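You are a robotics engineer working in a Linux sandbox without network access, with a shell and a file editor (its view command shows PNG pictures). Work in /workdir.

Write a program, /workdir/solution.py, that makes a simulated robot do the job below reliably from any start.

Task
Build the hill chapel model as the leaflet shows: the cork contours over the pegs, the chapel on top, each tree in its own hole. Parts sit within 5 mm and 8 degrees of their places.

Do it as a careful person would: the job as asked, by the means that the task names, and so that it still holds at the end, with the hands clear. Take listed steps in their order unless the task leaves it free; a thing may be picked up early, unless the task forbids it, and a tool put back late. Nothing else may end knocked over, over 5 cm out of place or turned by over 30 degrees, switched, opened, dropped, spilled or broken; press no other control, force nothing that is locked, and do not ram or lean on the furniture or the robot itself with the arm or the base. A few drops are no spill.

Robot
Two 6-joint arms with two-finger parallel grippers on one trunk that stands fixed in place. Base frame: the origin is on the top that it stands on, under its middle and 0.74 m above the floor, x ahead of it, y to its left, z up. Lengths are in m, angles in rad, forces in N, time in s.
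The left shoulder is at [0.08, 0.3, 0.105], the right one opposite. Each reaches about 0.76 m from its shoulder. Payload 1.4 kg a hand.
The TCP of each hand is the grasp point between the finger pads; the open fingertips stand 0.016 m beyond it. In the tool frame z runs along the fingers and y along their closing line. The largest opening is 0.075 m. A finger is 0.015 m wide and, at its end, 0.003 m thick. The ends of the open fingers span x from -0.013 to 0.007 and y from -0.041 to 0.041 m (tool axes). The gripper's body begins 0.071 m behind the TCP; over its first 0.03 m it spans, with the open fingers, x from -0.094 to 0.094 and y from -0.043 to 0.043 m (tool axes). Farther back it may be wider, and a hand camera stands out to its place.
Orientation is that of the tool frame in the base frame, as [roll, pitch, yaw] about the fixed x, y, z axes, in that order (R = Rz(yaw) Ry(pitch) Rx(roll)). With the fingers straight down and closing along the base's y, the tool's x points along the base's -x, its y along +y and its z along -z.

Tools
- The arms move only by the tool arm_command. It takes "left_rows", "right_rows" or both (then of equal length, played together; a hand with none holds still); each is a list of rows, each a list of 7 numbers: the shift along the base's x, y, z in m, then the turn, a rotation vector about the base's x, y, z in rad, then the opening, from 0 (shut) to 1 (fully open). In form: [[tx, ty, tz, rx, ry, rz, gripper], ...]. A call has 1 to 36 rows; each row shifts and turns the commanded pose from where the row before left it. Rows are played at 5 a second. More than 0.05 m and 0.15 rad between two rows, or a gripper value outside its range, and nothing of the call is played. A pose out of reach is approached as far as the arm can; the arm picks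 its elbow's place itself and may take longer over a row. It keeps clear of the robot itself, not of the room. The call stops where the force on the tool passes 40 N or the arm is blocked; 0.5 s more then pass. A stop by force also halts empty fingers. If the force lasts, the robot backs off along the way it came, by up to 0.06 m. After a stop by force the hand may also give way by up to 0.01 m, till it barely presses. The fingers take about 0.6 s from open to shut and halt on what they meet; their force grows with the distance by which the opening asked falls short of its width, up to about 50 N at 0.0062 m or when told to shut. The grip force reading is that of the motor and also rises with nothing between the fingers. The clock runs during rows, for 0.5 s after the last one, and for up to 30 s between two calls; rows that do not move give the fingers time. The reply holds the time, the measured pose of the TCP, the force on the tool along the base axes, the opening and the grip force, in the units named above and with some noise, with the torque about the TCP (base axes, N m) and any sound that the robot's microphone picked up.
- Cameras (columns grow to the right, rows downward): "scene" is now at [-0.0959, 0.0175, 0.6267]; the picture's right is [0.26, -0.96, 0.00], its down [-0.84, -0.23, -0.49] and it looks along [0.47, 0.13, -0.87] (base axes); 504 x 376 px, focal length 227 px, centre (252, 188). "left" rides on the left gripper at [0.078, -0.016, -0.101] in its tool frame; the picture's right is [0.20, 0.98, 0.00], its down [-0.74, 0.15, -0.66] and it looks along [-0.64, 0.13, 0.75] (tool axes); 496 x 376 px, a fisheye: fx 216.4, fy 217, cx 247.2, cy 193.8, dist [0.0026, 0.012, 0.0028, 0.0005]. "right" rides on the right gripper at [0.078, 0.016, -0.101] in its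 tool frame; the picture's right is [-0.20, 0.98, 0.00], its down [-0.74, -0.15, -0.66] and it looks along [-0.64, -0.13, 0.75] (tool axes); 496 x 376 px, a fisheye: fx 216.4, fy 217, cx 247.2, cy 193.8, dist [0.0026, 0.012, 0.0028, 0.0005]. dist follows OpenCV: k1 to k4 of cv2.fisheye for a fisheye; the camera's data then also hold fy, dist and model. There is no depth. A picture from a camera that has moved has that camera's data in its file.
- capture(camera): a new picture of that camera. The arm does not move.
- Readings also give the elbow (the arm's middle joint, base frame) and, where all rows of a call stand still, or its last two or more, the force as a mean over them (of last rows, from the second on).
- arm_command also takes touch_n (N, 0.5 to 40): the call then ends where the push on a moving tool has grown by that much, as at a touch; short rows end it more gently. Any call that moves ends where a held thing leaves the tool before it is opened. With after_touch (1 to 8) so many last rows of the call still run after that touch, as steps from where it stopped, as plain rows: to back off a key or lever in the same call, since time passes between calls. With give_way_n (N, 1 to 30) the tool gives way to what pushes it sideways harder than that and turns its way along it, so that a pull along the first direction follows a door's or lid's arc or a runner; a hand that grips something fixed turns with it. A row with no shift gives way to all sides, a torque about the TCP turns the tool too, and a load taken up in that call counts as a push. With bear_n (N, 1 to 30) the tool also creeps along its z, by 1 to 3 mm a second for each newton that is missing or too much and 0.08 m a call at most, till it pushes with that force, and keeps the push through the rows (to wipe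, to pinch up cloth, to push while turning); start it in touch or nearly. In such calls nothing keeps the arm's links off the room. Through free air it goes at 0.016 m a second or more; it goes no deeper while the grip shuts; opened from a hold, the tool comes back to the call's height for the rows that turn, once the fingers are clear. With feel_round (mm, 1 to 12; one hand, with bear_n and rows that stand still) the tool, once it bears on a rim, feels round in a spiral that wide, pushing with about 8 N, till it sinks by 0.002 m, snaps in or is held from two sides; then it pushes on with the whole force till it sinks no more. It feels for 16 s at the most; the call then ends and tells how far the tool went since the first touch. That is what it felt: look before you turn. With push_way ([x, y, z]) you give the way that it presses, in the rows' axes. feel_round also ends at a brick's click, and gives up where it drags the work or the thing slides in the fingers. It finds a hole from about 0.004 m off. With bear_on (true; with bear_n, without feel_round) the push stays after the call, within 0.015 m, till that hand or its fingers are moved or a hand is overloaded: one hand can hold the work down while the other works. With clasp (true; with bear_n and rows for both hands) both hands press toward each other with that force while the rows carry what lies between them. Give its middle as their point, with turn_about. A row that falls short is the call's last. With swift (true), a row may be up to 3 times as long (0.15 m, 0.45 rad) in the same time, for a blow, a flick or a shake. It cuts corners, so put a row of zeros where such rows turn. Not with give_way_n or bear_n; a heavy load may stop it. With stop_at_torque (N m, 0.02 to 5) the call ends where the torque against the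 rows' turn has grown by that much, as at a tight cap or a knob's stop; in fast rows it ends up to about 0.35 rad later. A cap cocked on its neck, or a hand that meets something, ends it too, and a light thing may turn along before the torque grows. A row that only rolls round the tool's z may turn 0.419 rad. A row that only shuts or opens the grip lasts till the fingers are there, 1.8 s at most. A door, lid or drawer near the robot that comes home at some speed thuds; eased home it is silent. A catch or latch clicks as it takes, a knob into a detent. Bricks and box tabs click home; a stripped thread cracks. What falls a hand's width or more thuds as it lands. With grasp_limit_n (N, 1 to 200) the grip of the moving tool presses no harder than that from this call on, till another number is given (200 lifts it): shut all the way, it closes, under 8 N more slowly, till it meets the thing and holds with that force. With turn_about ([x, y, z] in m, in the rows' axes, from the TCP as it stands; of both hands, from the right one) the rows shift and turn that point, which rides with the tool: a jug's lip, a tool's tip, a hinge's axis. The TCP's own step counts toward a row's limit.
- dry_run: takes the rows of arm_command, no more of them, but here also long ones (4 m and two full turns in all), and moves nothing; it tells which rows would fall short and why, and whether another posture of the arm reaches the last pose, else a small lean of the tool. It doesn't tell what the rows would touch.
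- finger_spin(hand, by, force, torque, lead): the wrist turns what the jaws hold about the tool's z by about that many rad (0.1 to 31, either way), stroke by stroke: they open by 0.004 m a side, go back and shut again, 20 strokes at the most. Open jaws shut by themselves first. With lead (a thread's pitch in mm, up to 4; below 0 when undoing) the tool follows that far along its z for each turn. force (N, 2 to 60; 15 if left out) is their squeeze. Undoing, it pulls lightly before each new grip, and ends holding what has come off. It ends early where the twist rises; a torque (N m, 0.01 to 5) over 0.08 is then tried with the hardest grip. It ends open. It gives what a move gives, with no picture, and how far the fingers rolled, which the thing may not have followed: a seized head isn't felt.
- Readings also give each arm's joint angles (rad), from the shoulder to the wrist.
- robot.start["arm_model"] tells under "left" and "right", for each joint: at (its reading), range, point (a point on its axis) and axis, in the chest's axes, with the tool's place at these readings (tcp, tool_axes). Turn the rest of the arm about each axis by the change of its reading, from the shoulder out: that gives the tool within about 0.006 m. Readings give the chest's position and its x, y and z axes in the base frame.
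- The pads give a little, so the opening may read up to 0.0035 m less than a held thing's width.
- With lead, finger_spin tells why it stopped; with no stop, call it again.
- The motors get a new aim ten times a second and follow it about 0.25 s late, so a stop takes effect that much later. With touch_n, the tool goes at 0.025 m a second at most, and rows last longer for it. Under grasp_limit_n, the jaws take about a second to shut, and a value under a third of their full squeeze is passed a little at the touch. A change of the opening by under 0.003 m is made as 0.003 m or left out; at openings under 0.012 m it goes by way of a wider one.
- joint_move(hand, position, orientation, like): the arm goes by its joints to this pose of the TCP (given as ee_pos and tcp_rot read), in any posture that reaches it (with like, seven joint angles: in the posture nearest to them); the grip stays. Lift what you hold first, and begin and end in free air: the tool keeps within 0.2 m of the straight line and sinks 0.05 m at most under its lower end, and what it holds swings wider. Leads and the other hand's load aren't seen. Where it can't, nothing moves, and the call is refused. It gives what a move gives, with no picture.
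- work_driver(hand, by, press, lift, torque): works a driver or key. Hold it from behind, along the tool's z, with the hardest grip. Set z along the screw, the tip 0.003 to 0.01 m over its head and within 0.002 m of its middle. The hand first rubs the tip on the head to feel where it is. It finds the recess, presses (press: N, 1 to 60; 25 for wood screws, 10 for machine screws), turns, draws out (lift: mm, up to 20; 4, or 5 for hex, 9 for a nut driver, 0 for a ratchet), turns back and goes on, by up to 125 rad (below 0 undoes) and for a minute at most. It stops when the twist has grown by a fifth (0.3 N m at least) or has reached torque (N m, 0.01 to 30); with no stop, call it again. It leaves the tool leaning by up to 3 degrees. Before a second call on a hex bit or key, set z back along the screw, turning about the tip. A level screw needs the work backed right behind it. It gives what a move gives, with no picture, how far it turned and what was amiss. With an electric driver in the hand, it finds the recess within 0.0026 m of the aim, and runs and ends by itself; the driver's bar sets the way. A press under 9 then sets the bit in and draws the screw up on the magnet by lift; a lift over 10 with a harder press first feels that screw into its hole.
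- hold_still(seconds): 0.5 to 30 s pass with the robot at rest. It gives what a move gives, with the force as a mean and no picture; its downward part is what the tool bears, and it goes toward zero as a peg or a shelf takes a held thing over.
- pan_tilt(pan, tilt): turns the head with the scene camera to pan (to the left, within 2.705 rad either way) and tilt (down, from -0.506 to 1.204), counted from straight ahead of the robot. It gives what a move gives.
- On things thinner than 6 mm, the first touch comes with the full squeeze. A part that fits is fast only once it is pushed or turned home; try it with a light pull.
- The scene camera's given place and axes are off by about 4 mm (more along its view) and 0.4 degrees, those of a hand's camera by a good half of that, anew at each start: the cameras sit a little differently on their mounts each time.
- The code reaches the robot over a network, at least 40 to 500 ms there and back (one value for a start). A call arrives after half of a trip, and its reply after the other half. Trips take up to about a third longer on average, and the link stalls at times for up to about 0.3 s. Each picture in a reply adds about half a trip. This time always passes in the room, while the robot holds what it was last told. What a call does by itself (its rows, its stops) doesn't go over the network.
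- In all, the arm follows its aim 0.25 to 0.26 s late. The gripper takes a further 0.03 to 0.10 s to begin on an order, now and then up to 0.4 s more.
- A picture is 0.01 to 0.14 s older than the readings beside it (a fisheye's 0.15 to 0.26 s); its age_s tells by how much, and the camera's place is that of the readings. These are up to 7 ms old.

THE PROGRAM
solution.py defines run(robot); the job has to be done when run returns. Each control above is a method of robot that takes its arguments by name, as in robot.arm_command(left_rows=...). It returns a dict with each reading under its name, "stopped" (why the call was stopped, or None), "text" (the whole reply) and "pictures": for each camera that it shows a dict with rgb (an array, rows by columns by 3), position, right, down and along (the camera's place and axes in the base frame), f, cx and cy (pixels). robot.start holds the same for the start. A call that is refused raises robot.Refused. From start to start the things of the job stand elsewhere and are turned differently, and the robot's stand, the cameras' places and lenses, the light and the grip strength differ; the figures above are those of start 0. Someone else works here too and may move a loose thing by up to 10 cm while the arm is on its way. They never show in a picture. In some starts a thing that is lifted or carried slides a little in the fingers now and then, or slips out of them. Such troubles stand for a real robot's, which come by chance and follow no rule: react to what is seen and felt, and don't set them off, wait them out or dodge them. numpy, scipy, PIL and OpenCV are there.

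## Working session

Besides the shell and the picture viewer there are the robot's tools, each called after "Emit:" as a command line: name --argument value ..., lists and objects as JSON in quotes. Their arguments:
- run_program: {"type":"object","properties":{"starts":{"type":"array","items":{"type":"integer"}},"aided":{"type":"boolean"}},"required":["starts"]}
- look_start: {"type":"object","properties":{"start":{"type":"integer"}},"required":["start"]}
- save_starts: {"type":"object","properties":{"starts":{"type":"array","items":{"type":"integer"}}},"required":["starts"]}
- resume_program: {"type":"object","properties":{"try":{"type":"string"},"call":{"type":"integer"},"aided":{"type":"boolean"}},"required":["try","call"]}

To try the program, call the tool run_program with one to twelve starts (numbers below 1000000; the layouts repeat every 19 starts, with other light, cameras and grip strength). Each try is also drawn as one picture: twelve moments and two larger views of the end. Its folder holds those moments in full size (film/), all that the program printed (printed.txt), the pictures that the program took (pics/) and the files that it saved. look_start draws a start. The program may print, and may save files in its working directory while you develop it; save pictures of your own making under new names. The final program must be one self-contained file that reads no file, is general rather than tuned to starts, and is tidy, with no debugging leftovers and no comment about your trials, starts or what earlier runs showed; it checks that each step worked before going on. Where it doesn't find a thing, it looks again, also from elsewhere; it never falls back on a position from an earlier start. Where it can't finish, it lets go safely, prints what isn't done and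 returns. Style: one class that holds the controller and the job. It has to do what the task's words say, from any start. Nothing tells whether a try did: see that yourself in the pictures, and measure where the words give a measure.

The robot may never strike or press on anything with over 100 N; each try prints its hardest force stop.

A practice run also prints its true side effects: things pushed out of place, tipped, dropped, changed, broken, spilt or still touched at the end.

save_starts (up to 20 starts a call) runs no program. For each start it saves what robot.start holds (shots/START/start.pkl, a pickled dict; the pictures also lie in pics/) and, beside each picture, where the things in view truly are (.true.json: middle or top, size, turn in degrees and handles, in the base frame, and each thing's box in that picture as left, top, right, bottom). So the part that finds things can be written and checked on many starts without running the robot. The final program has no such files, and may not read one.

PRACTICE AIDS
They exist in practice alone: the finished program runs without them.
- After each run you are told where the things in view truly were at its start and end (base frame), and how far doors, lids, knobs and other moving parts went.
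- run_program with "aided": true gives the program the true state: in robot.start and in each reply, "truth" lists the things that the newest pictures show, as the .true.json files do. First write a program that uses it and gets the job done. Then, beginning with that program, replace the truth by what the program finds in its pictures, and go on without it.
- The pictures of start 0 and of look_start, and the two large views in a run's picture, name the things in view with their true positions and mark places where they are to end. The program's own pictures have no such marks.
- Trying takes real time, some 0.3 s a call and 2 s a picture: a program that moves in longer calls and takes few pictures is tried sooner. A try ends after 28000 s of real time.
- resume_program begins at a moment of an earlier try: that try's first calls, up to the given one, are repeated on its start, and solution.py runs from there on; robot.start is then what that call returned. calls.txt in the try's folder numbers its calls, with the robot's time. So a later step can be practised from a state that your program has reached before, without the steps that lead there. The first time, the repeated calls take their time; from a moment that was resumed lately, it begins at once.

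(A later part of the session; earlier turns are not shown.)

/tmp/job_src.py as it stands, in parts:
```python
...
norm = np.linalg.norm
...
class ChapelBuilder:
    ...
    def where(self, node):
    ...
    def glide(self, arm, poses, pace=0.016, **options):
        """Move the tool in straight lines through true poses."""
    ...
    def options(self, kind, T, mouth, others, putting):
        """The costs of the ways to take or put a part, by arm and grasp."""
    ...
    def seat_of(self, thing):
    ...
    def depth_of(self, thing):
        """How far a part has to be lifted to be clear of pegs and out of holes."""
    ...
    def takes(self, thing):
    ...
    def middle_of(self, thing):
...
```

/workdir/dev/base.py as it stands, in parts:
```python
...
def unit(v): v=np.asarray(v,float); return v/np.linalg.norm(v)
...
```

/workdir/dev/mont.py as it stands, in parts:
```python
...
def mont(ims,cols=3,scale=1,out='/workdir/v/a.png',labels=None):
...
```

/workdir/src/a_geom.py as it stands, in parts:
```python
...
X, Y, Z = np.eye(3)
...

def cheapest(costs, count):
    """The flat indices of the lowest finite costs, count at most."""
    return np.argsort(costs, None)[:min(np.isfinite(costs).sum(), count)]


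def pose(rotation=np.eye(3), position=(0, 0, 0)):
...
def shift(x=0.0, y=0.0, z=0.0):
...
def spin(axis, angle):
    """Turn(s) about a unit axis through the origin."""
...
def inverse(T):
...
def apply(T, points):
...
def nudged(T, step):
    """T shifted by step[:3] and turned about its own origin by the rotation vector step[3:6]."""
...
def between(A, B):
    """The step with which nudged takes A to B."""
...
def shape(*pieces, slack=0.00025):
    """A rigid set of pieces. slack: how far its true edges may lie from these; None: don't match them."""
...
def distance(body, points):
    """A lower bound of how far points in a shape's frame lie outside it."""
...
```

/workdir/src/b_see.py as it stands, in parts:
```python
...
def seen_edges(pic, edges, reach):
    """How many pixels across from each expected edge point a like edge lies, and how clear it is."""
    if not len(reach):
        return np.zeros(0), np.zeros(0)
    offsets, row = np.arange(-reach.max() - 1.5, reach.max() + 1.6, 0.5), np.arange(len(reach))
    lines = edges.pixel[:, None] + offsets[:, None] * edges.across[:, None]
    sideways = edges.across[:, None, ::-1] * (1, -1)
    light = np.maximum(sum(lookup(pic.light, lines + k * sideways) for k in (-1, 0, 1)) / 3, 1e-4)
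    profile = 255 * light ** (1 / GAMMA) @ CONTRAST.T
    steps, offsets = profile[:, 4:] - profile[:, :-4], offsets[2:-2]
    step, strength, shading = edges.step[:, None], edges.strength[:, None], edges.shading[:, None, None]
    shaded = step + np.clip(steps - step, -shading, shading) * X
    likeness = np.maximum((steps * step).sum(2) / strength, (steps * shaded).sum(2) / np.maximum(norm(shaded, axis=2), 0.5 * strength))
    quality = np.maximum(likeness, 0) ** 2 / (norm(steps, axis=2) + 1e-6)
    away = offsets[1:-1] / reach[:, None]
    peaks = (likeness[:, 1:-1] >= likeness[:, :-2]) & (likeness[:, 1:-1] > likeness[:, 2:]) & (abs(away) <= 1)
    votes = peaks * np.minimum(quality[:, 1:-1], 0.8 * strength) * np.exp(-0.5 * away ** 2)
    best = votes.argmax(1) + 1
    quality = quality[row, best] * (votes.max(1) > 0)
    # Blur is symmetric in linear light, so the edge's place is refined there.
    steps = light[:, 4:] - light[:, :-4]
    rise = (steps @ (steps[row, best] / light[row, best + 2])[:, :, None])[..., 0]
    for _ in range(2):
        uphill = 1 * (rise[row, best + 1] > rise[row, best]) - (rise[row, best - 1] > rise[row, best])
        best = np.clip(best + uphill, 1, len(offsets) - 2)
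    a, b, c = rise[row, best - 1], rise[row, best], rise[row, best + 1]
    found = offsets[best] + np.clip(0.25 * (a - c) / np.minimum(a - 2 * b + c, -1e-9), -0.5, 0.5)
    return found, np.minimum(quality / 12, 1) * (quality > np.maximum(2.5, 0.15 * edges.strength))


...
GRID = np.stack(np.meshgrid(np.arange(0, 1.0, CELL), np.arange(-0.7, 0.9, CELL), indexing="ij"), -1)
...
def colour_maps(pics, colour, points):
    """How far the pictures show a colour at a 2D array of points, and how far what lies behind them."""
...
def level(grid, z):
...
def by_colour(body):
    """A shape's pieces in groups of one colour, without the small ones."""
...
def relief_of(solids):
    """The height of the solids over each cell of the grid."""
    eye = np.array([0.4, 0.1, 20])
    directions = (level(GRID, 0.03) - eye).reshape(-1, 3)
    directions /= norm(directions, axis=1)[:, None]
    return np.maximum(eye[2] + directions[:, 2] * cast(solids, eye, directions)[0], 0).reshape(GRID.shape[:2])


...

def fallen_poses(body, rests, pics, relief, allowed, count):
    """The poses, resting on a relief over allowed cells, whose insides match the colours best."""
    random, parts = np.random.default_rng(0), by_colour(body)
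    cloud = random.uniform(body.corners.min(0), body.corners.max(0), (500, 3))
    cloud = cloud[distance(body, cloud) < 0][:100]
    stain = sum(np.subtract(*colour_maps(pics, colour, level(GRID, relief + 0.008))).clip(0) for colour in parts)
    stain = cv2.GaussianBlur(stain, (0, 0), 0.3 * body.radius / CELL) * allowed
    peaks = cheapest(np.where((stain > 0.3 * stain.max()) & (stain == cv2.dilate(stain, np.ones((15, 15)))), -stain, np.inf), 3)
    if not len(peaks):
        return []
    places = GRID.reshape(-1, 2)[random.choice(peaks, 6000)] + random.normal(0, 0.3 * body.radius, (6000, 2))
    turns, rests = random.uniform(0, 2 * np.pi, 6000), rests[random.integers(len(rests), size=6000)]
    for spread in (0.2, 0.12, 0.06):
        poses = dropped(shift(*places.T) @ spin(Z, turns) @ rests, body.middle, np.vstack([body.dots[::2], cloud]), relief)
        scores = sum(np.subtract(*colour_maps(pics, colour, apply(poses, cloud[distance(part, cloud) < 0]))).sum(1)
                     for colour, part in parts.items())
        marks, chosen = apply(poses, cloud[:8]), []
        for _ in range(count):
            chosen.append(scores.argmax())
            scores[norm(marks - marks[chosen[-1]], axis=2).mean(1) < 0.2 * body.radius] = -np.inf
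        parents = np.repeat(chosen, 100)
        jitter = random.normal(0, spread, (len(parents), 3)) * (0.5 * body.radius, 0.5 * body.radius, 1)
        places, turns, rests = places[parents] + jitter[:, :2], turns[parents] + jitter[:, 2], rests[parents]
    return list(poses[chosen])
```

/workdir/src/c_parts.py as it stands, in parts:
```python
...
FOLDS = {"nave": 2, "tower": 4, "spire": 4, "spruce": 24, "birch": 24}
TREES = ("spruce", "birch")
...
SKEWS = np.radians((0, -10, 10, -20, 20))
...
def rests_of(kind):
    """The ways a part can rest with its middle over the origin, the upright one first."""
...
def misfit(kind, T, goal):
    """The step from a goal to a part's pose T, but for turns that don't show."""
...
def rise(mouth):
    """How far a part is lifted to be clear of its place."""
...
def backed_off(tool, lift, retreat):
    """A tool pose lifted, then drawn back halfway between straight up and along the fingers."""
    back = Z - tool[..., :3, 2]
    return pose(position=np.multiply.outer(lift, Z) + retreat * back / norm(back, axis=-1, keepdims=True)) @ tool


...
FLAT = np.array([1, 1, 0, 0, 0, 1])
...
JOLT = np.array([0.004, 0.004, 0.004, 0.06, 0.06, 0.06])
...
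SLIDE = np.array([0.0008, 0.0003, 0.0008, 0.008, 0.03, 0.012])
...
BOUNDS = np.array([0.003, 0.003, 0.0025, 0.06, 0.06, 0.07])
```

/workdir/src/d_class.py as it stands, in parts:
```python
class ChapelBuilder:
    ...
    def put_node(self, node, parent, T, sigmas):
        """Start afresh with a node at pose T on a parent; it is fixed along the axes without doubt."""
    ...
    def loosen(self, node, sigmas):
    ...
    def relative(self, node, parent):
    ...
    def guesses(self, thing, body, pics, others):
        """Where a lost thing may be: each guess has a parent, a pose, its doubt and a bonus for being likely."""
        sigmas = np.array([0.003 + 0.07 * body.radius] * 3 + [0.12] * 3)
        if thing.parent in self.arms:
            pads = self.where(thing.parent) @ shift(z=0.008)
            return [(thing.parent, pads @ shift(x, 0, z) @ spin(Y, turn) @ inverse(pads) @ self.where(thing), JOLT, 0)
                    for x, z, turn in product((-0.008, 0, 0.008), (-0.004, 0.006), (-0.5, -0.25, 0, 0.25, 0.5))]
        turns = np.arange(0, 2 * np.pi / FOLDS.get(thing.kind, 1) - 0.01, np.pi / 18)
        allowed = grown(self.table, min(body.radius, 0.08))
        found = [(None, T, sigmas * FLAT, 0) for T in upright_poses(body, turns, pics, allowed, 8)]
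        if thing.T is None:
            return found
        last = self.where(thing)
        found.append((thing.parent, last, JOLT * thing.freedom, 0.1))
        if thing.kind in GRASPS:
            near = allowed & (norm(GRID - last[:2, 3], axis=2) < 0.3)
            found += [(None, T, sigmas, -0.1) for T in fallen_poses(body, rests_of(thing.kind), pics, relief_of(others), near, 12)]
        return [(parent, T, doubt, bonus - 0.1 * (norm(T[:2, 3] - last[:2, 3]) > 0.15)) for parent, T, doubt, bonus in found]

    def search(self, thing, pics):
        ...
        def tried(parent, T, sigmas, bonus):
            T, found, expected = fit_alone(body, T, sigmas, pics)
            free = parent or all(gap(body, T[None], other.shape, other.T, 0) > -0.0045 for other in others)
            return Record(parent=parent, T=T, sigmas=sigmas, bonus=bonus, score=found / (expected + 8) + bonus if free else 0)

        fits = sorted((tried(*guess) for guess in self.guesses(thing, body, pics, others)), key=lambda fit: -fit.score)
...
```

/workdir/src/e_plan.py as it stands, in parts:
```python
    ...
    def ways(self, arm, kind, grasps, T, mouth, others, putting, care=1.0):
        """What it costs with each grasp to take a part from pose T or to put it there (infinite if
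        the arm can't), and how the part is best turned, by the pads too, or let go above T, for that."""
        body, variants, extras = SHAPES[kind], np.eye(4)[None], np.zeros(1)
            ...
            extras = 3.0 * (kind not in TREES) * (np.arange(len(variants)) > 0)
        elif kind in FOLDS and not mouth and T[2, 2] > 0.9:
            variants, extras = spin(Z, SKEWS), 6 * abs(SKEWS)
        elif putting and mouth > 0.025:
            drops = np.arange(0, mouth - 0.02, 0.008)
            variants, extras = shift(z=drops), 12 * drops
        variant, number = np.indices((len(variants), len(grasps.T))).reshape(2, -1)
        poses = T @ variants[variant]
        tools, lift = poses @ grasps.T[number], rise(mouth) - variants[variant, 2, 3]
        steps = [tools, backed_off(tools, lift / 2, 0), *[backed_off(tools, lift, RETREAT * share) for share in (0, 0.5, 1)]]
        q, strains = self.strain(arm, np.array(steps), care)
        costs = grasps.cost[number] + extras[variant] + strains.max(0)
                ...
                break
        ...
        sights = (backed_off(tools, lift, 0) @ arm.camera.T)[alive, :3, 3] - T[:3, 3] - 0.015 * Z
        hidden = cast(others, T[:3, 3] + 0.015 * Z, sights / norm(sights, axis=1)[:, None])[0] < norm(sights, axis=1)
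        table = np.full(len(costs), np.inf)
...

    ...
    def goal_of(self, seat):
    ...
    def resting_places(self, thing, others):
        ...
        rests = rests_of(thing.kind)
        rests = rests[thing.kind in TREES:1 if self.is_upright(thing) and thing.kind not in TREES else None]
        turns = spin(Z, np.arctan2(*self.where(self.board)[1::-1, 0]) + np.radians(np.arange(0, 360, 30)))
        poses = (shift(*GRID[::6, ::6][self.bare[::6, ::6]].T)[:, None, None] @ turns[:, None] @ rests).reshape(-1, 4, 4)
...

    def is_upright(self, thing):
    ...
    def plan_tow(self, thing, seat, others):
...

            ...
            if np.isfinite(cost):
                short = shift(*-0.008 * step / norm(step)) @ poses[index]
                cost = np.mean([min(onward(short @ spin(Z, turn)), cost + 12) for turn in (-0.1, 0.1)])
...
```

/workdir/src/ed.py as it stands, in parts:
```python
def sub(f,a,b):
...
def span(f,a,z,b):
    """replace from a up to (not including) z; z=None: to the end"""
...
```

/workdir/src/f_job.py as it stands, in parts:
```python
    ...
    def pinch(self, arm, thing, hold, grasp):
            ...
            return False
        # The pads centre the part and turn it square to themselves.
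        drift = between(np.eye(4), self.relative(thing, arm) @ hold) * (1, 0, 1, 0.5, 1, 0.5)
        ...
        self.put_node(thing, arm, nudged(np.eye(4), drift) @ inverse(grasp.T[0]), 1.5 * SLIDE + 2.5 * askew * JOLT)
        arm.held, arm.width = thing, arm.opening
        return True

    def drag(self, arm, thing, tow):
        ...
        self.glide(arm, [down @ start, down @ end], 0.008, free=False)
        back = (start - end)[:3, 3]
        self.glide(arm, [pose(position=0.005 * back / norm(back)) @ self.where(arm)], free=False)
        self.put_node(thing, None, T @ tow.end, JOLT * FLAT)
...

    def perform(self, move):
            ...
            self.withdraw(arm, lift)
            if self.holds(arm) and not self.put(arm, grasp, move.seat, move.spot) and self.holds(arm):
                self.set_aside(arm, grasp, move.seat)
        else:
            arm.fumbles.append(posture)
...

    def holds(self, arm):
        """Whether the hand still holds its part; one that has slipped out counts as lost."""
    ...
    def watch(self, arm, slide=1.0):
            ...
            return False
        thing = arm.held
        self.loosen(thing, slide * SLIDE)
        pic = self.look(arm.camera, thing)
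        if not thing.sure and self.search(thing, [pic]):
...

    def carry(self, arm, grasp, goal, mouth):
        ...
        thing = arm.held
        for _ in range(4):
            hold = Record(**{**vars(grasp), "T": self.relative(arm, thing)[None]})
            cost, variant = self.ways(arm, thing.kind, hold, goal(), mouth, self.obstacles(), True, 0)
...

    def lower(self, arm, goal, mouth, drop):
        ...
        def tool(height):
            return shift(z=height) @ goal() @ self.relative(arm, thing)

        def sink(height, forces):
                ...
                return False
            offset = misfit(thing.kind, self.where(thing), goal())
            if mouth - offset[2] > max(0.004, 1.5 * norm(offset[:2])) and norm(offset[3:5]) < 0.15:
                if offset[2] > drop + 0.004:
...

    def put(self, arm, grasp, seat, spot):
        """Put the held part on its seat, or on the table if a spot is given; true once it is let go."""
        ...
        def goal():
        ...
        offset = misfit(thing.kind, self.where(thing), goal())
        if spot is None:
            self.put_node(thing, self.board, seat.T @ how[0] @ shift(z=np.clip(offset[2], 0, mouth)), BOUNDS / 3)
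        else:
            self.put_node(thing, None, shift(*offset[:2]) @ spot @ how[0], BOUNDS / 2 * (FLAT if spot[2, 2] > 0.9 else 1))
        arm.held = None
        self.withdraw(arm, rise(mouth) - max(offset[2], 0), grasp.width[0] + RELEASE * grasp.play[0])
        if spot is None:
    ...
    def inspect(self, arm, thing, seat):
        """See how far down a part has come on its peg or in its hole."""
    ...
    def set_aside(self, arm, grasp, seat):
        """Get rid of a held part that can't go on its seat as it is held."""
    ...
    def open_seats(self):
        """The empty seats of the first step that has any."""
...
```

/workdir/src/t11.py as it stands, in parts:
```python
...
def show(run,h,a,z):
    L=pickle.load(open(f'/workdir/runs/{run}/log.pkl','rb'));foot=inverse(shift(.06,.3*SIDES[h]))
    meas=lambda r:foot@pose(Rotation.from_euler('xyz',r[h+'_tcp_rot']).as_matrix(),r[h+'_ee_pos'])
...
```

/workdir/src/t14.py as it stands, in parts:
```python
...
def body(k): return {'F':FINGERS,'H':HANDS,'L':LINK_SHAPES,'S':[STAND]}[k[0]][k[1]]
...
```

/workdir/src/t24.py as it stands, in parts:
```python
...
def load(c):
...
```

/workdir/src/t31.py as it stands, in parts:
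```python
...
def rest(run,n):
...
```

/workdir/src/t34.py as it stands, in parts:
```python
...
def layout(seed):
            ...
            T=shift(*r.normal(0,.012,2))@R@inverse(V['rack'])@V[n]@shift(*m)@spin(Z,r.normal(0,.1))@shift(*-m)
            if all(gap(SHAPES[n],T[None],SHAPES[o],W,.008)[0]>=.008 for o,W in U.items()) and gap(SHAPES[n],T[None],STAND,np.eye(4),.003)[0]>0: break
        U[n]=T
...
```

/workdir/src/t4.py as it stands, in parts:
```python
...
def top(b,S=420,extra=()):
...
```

```bash
cd /workdir/src; export OMP_NUM_THREADS=1; sed -i 's/and gap(SHAPES\[n\],T\[None\],STAND,np.eye(4),.003)\[0\]>0: break/and gap(SHAPES[n],T[None],STAND,np.eye(4),.003)[0]>0 and norm(apply(T,SHAPES[n].corners)[:,:2]-(.06,-.3),axis=1).min()>.06: break/' t34.py; cat > t39.py <<'E'
from t31 import *
np.set_printoptions(precision=3,linewidth=220)
ims=[]
for s in(41,42,45,51,52,53,55,56):
    run=f'016_start{s}';ls=[l.split() for l in open(f'/workdir/runs/{run}/log.txt') if 'NO PLAN birch' in l]
    if not ls: continue
    n=int(ls[0][0]);name=' '.join(ls[0][4:6]);b=rest(run,n);t=b.things[name];T=b.where(t);L=pickle.load(open(f'/workdir/runs/{run}/log.pkl','rb'))
    m=b.middle_of(t);tr=min([x for r in L[n-3:n+6] for x in r[2].get('truth',[]) if 'birch' in x['name']],key=lambda x:norm(x['centre']-m))
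    seat=b.seat_of(t)
    print(s,name,m,T[:3,2],tr['centre'],tr['tilt'],tr['yaw'],tr['size'],'depth',b.depth_of(t),'takes',b.takes(t).min(1),'alone',b.options(t.kind,T,0,[],False).min(1))
    im=top(b,480,[Record(shape=t.shape,T=T,col=(0,0,255))])[:440,100:];cv2.putText(im,str(s),(5,20),0,.7,(0,0,255));ims.append(im)
mont(ims,4,1,'/workdir/v/c35.png')
E
python3 t39.py
```

```text
41 birch 2 [0.45  0.119 0.025] [0. 0. 1.] [0.451, 0.119, 0.029] 0 45.0 [0.022, 0.022, 0.05] depth 0 takes [inf inf] alone [0.323 0.626]
42 birch 2 [0.455 0.119 0.025] [0. 0. 1.] [0.451, 0.119, 0.029] 1 45.0 [0.022, 0.022, 0.05] depth 0 takes [inf inf] alone [0.305 0.615]
45 birch 2 [0.465 0.129 0.025] [0. 0. 1.] [0.452, 0.118, 0.029] 3 46.0 [0.022, 0.022, 0.05] depth 0 takes [inf inf] alone [0.315 0.62 ]
51 birch 2 [0.451 0.176 0.005] [-0.978 -0.166  0.126] [0.457, 0.175, 0.011] 90 98.0 [0.022, 0.022, 0.05] depth 0 takes [inf inf] alone [inf inf]
52 birch 1 [ 0.552 -0.235  0.025] [0. 0. 1.] [0.544, -0.235, 0.029] 0 0.0 [0.022, 0.022, 0.05] depth 0 takes [inf inf] alone [  inf 0.399]
53 birch 2 [0.387 0.109 0.003] [0.189 0.953 0.237] [0.389, 0.112, 0.011] 90 158.0 [0.022, 0.022, 0.05] depth 0 takes [inf inf] alone [inf inf]
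55 birch 2 [0.497 0.237 0.017] [ 0.821  0.283 -0.495] [0.511, 0.246, 0.011] 90 -73.0 [0.022, 0.022, 0.05] depth 0 takes [inf inf] alone [inf inf]
56 birch 2 [0.453 0.112 0.025] [0. 0. 1.] [0.451, 0.119, 0.029] 0 45.0 [0.022, 0.022, 0.05] depth 0 takes [inf inf] alone [0.312 0.612]
```

View /workdir/v/c35.png

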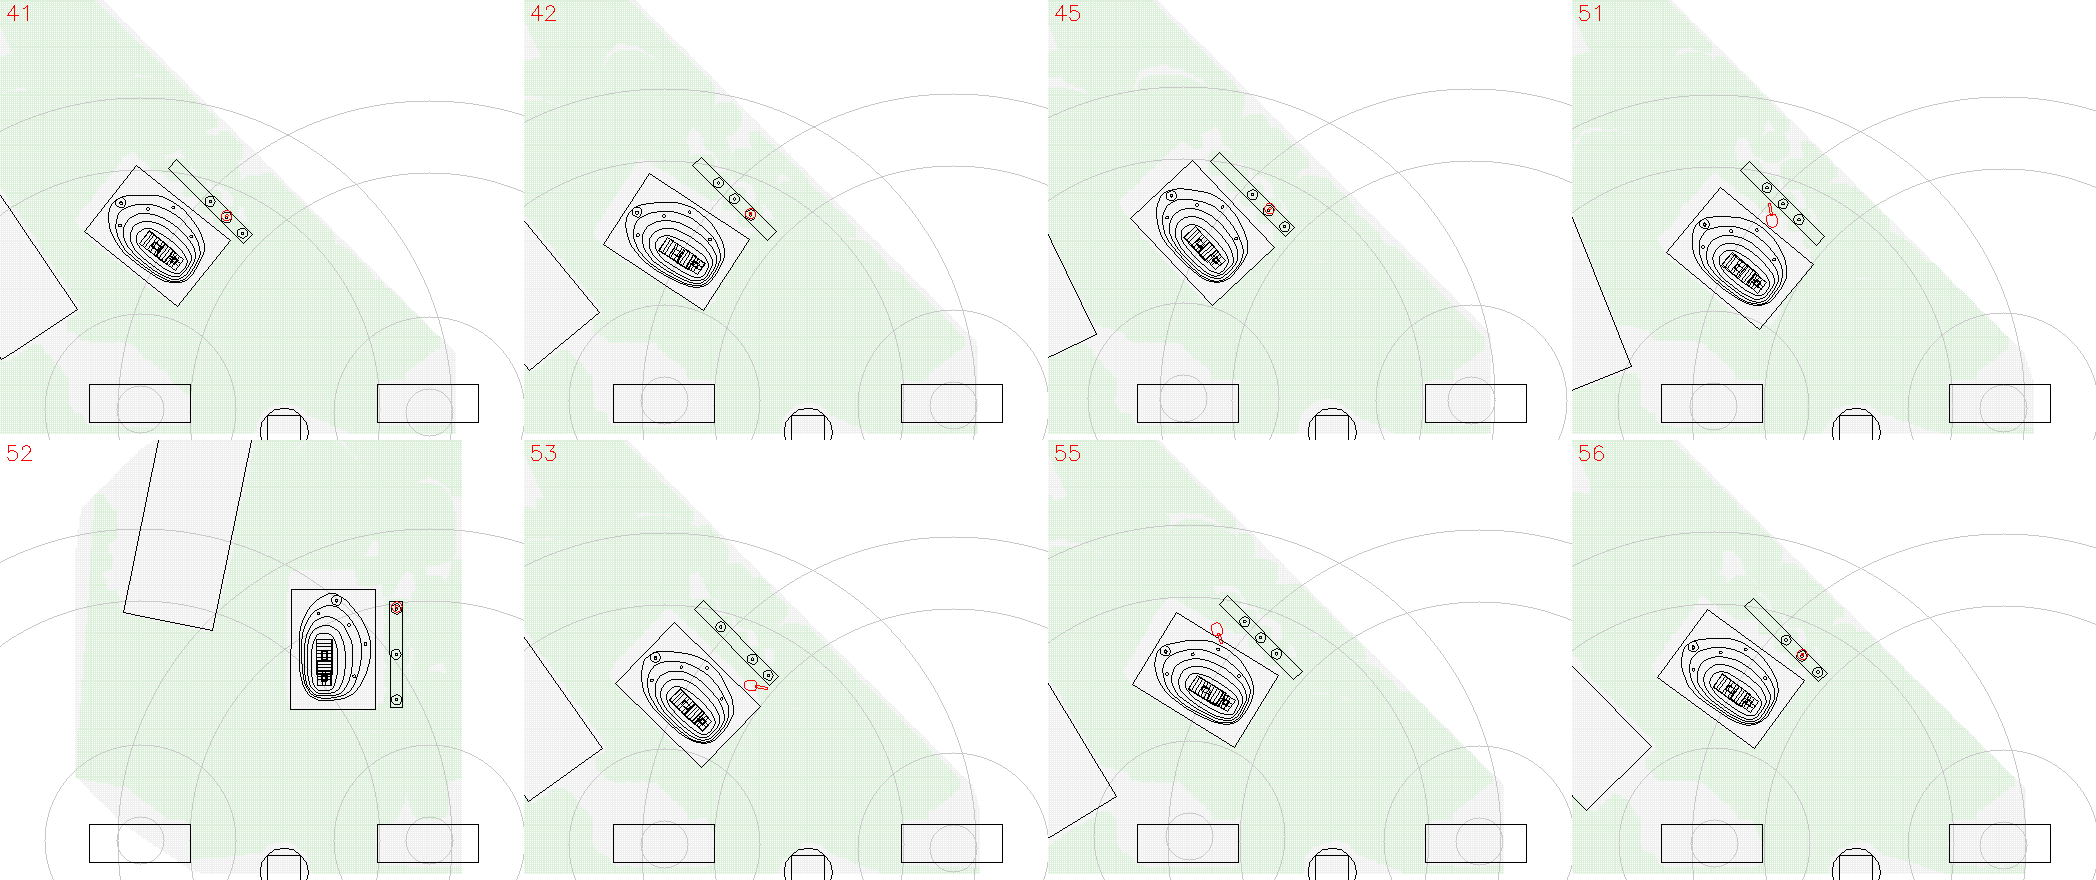

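```bash
cd /workdir/src; export OMP_NUM_THREADS=1; python3 - <<'E'
from ed import *
span('e_plan.py','''        elif kind in FOLDS and not mouth and T[2, 2] > 0.9:''','''        variant, number = np.indices''','''        elif putting and mouth > 0.025:
            drops = np.arange(0, mouth - 0.02, 0.008)
            variants, extras = shift(z=drops), 12 * drops
        if kind in FOLDS and not putting and not mouth:
            pivot = pose(position=apply(T @ grasps.T, 0.008 * Z[None]).mean(0)[0])
            skews = inverse(T) @ pivot @ spin(Z, SKEWS) @ inverse(pivot) @ T
            variants, extras = (skews[:, None] @ variants).reshape(-1, 4, 4), np.repeat(6 * abs(SKEWS), len(variants))
''')
sub('e_plan.py','''rise(mouth) - variants[variant, 2, 3]''','''rise(mouth) - putting * variants[variant, 2, 3]''')
sub('e_plan.py','''        rests = rests[thing.kind in TREES:1 if self.is_upright(thing) and thing.kind not in TREES else None]
''','''        rests = rests[:1] if self.is_upright(thing) else rests[thing.kind in TREES:]
''')
span('f_job.py','''        # The pads centre the part and turn''','''        arm.held, arm.width =''','''        # The pads centre the part and, unless it is round, turn it square to themselves.
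        drift = between(np.eye(4), self.relative(thing, arm) @ hold) * (1, 0, 1, 0.5, 1, 0.5)
        square = hold if thing.kind in TREES else grasp.T[0]
        doubt = 1.5 * SLIDE + JOLT * (2.5 * norm(between(hold, square)[3:]) + (not self.is_upright(thing)))
        self.put_node(thing, arm, nudged(np.eye(4), drift) @ inverse(square), doubt)
''')
sub('f_job.py','''            if self.holds(arm) and not self.put(arm, grasp, move.seat, move.spot) and self.holds(arm):
                self.set_aside(arm, grasp, move.seat)
''','''            for _ in range(2):
                if self.holds(arm):
                    self.put(arm, grasp, move.seat, move.spot)
            if self.holds(arm):
                self.set_aside(arm, grasp, move.seat)
''')
sub('f_job.py','''        thing = arm.held

        def steer(''','''        thing, trim = arm.held, np.zeros(3)

        def steer(''')
sub('f_job.py','''return shift(z=height) @ goal() @ self.relative(arm, thing)''','''return pose(position=trim + height * Z) @ goal() @ self.relative(arm, thing)''')
sub('f_job.py','''        for _ in range(4):
            self.glide(arm, [tool(mouth + 0.007)])''','''        for share in (1, 0, 1.7, -0.7, 0):
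            self.glide(arm, [tool(mouth + 0.007)])''')
span('f_job.py','''            offset = misfit(thing.kind, self.where(thing), goal())
            if mouth - offset[2] > max''','''    def put(self''','''            offset = misfit(thing.kind, self.where(thing), pose(position=trim) @ goal())
            if mouth - offset[2] > max(0.004, 1.5 * norm(offset[:2])) and norm(offset[3:5]) < 0.15:
                if offset[2] > drop + 0.004:
                    sink(drop, (5, 10, 15))
                self.loosen(self.board, FLAT * BOUNDS / 3)
                return True
            # The part rests on the mouth; if it seems higher or lower, its distance from the camera is misjudged.
            ray = unit((self.where(thing) - self.where(arm.camera))[:3, 3])
            trim = share * ray * np.clip((offset[2] + trim[2] - mouth) * ray[2] / (ray[2] ** 2 + 0.05), -0.004, 0.004)
            self.glide(arm, [backed_off(self.where(arm), mouth + 0.007 - offset[2], 0)], free=False)
        return False

''')
sub('a_geom.py','''def cheapest(costs''','''def unit(vectors):
    return vectors / norm(vectors, axis=-1, keepdims=True)


def cheapest(costs''')
sub('b_see.py','''    directions = (level(GRID, 0.03) - eye).reshape(-1, 3)
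    directions /= norm(directions, axis=1)[:, None]
''','''    directions = unit(level(GRID, 0.03) - eye).reshape(-1, 3)
''')
sub('c_parts.py','''    back = Z - tool[..., :3, 2]
    return pose(position=np.multiply.outer(lift, Z) + retreat * back / norm(back, axis=-1, keepdims=True)) @ tool''','''    return pose(position=np.multiply.outer(lift, Z) + retreat * unit(Z - tool[..., :3, 2])) @ tool''')
sub('e_plan.py','sights / norm(sights, axis=1)[:, None]','unit(sights)')
sub('e_plan.py','shift(*-0.008 * step / norm(step))','shift(*-0.008 * unit(step))')
sub('f_job.py','''        back = (start - end)[:3, 3]
        self.glide(arm, [pose(position=0.005 * back / norm(back)) @ self.where(arm)], free=False)''','''        self.glide(arm, [shift(*0.005 * unit((start - end)[:3, 3])) @ self.where(arm)], free=False)''')
sub('f_job.py','''        if spot is None:
            self.inspect(arm, thing, seat)
        return True
''','''        if spot is None:
            self.inspect(arm, thing, seat)
        elif thing.kind in TREES:
            thing.sure = False
        return True
''')
# search
span('b_see.py','''def fallen_poses(body''','''    stain = sum(''','''def insides(body):
    """Up to a hundred points that fill a shape."""
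    cloud = np.random.default_rng(0).uniform(body.corners.min(0), body.corners.max(0), (500, 3))
    return cloud[distance(body, cloud) < 0][:100]


def novelty(body, poses, pics):
    """For each pose, how much better the shape explains the colours where it is than what is known without it."""
    cloud = insides(body)
    return sum(np.subtract(*colour_maps(pics, colour, apply(poses, cloud[distance(part, cloud) < 0]))).sum(1)
               for colour, part in by_colour(body).items()) / len(cloud)


def fallen_poses(body, rests, pics, relief, allowed, count):
    """The poses, resting on a relief over allowed cells, whose insides match the colours best."""
    random, cloud = np.random.default_rng(0), insides(body)
''')
sub('b_see.py',''' for colour in parts)
    stain = cv2''',''' for colour in by_colour(body))
    stain = cv2''')
span('b_see.py','''        scores = sum(np.subtract(*colour_maps(pics, colour, apply(poses, cloud[distance(part, cloud) < 0]))).sum(1)
                     for''','''        for _ in range(count):''','''        scores, marks, chosen = novelty(body, poses, pics), apply(poses, cloud[:8]), []
''')
span('d_class.py','''            return [(thing.parent, pads @ shift(x, 0, z)''','''        turns = np.arange(0, 2''','''            turns = [*spin(Y, (-0.5, -0.25, 0, 0.25, 0.5)), *spin(Z, (-0.3, 0.3))]
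            return [(thing.parent, pads @ shift(x, 0, z) @ turn @ inverse(pads) @ self.where(thing), JOLT, 0)
                    for x, z, turn in product((-0.008, 0, 0.008), (-0.004, 0.006), turns)]
''')
sub('d_class.py','''            found += [(None, T, sigmas, -0.1) for T in fallen_poses(body, rests_of(thing.kind), pics, relief_of(others), near, 12)]
''','''            fallen = fallen_poses(body, rests_of(thing.kind), pics, relief_of(others), near, 12)
            found += [(None, T, sigmas * (1, 1, 0.3, 0.6, 0.6, 1.5), -0.1) for T in fallen]
            found += [(self.board, self.goal_of(seat) @ shift(z=z), JOLT / 2, -0.1) for seat in self.open_seats()
                      if seat.kind == thing.kind and self.board.sure for z in np.arange(0, seat.mouth, 0.012)]
''')
sub('d_class.py','''            return Record(parent=parent, T=T, sigmas=sigmas, bonus=bonus, score=found / (expected + 8) + bonus if free else 0)
''','''            new = thing.kind not in FOLDS or novelty(body, T[None], pics)[0] > 0.15
            return Record(parent=parent, T=T, sigmas=sigmas, bonus=bonus, score=(found / (expected + 8) + bonus) * (free and new))
''')
E
cat t21.py | head -30; cat t22.py | head -50
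```

```text
from tools import *
class Rep:
    Refused=Exception
    def __init__(s,L): s.L=L;s.start=L[0][2];s.n=0
    def nxt(s,name):
        while True:
            s.n+=1
            if s.L[s.n][0]==name: return s.L[s.n][2]
    def capture(s,camera): return s.nxt('capture')
    def arm_command(s,**k):
        n=s.n+1
        while s.L[n][0]!='capture': n+=1
        return s.L[n-1][2]
class B(ChapelBuilder):
    def find(s,t): print('FIND',t.name,end=' ');return False
    def view(s,arm,target,turn=0):
        r=s.robot.arm_command();s.read(r);r=s.robot.capture(0);c=list(r['pictures'])[0];return s.absorb(r['pictures'][c],[a for a in s.arms if a.name==c][0].camera)
for run in sys.argv[1:]:
    L=load_log(os.path.basename(run));b=B(Rep(L));t0=time.time();b.survey();U=true_poses(all_truth(L[:12]))
    print(os.path.basename(run),'%.0fs'%(time.time()-t0),{n:err(n,b.where(t),U[n]).round(0).tolist() if t.sure else None for n,t in b.things.items() if n in U and n not in RACK_ROW and (not t.sure or abs(err(n,b.where(t),U[n])).max()>7)},b.table.sum(),b.bare.sum(),flush=True)
from tools import *
import tools
ims=[]
fa=fit_alone
for run in sys.argv[1:]:
    L=load_log(run);b=ChapelBuilder(Record(start=L[0][2]));U=true_poses(all_truth(L[:12]))
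    def scene(d):
        p=picture(d);p.blockers=b.robot_solids();prepare_search(p,p.blockers);return p
    pics=[scene(L[0][2]['pictures']['scene'])];b.read(L[2][2]);pics.append(scene(L[3][2]['pictures']['scene']));b.table,b.bare=table_cells(pics)
    t=b.things['leaflet']
    for p,T,s,bo in b.guesses(t,t.shape,pics,[]):
        T2,f,e=fit_alone(t.shape,T,s,pics);print(run,err('leaflet',T,U['leaflet']).round(),err('leaflet',T2,U['leaflet']).round(),int(f),int(e),round(f/e,2))
    b.search(t,pics)
    ims.append(wire(pics[1],[Record(shape=t.shape,T=U['leaflet'])],2,wire(pics[1],b.solids([t]),col=(255,0,255))))
mont(ims,2,1,'/workdir/v/c26.png')
```

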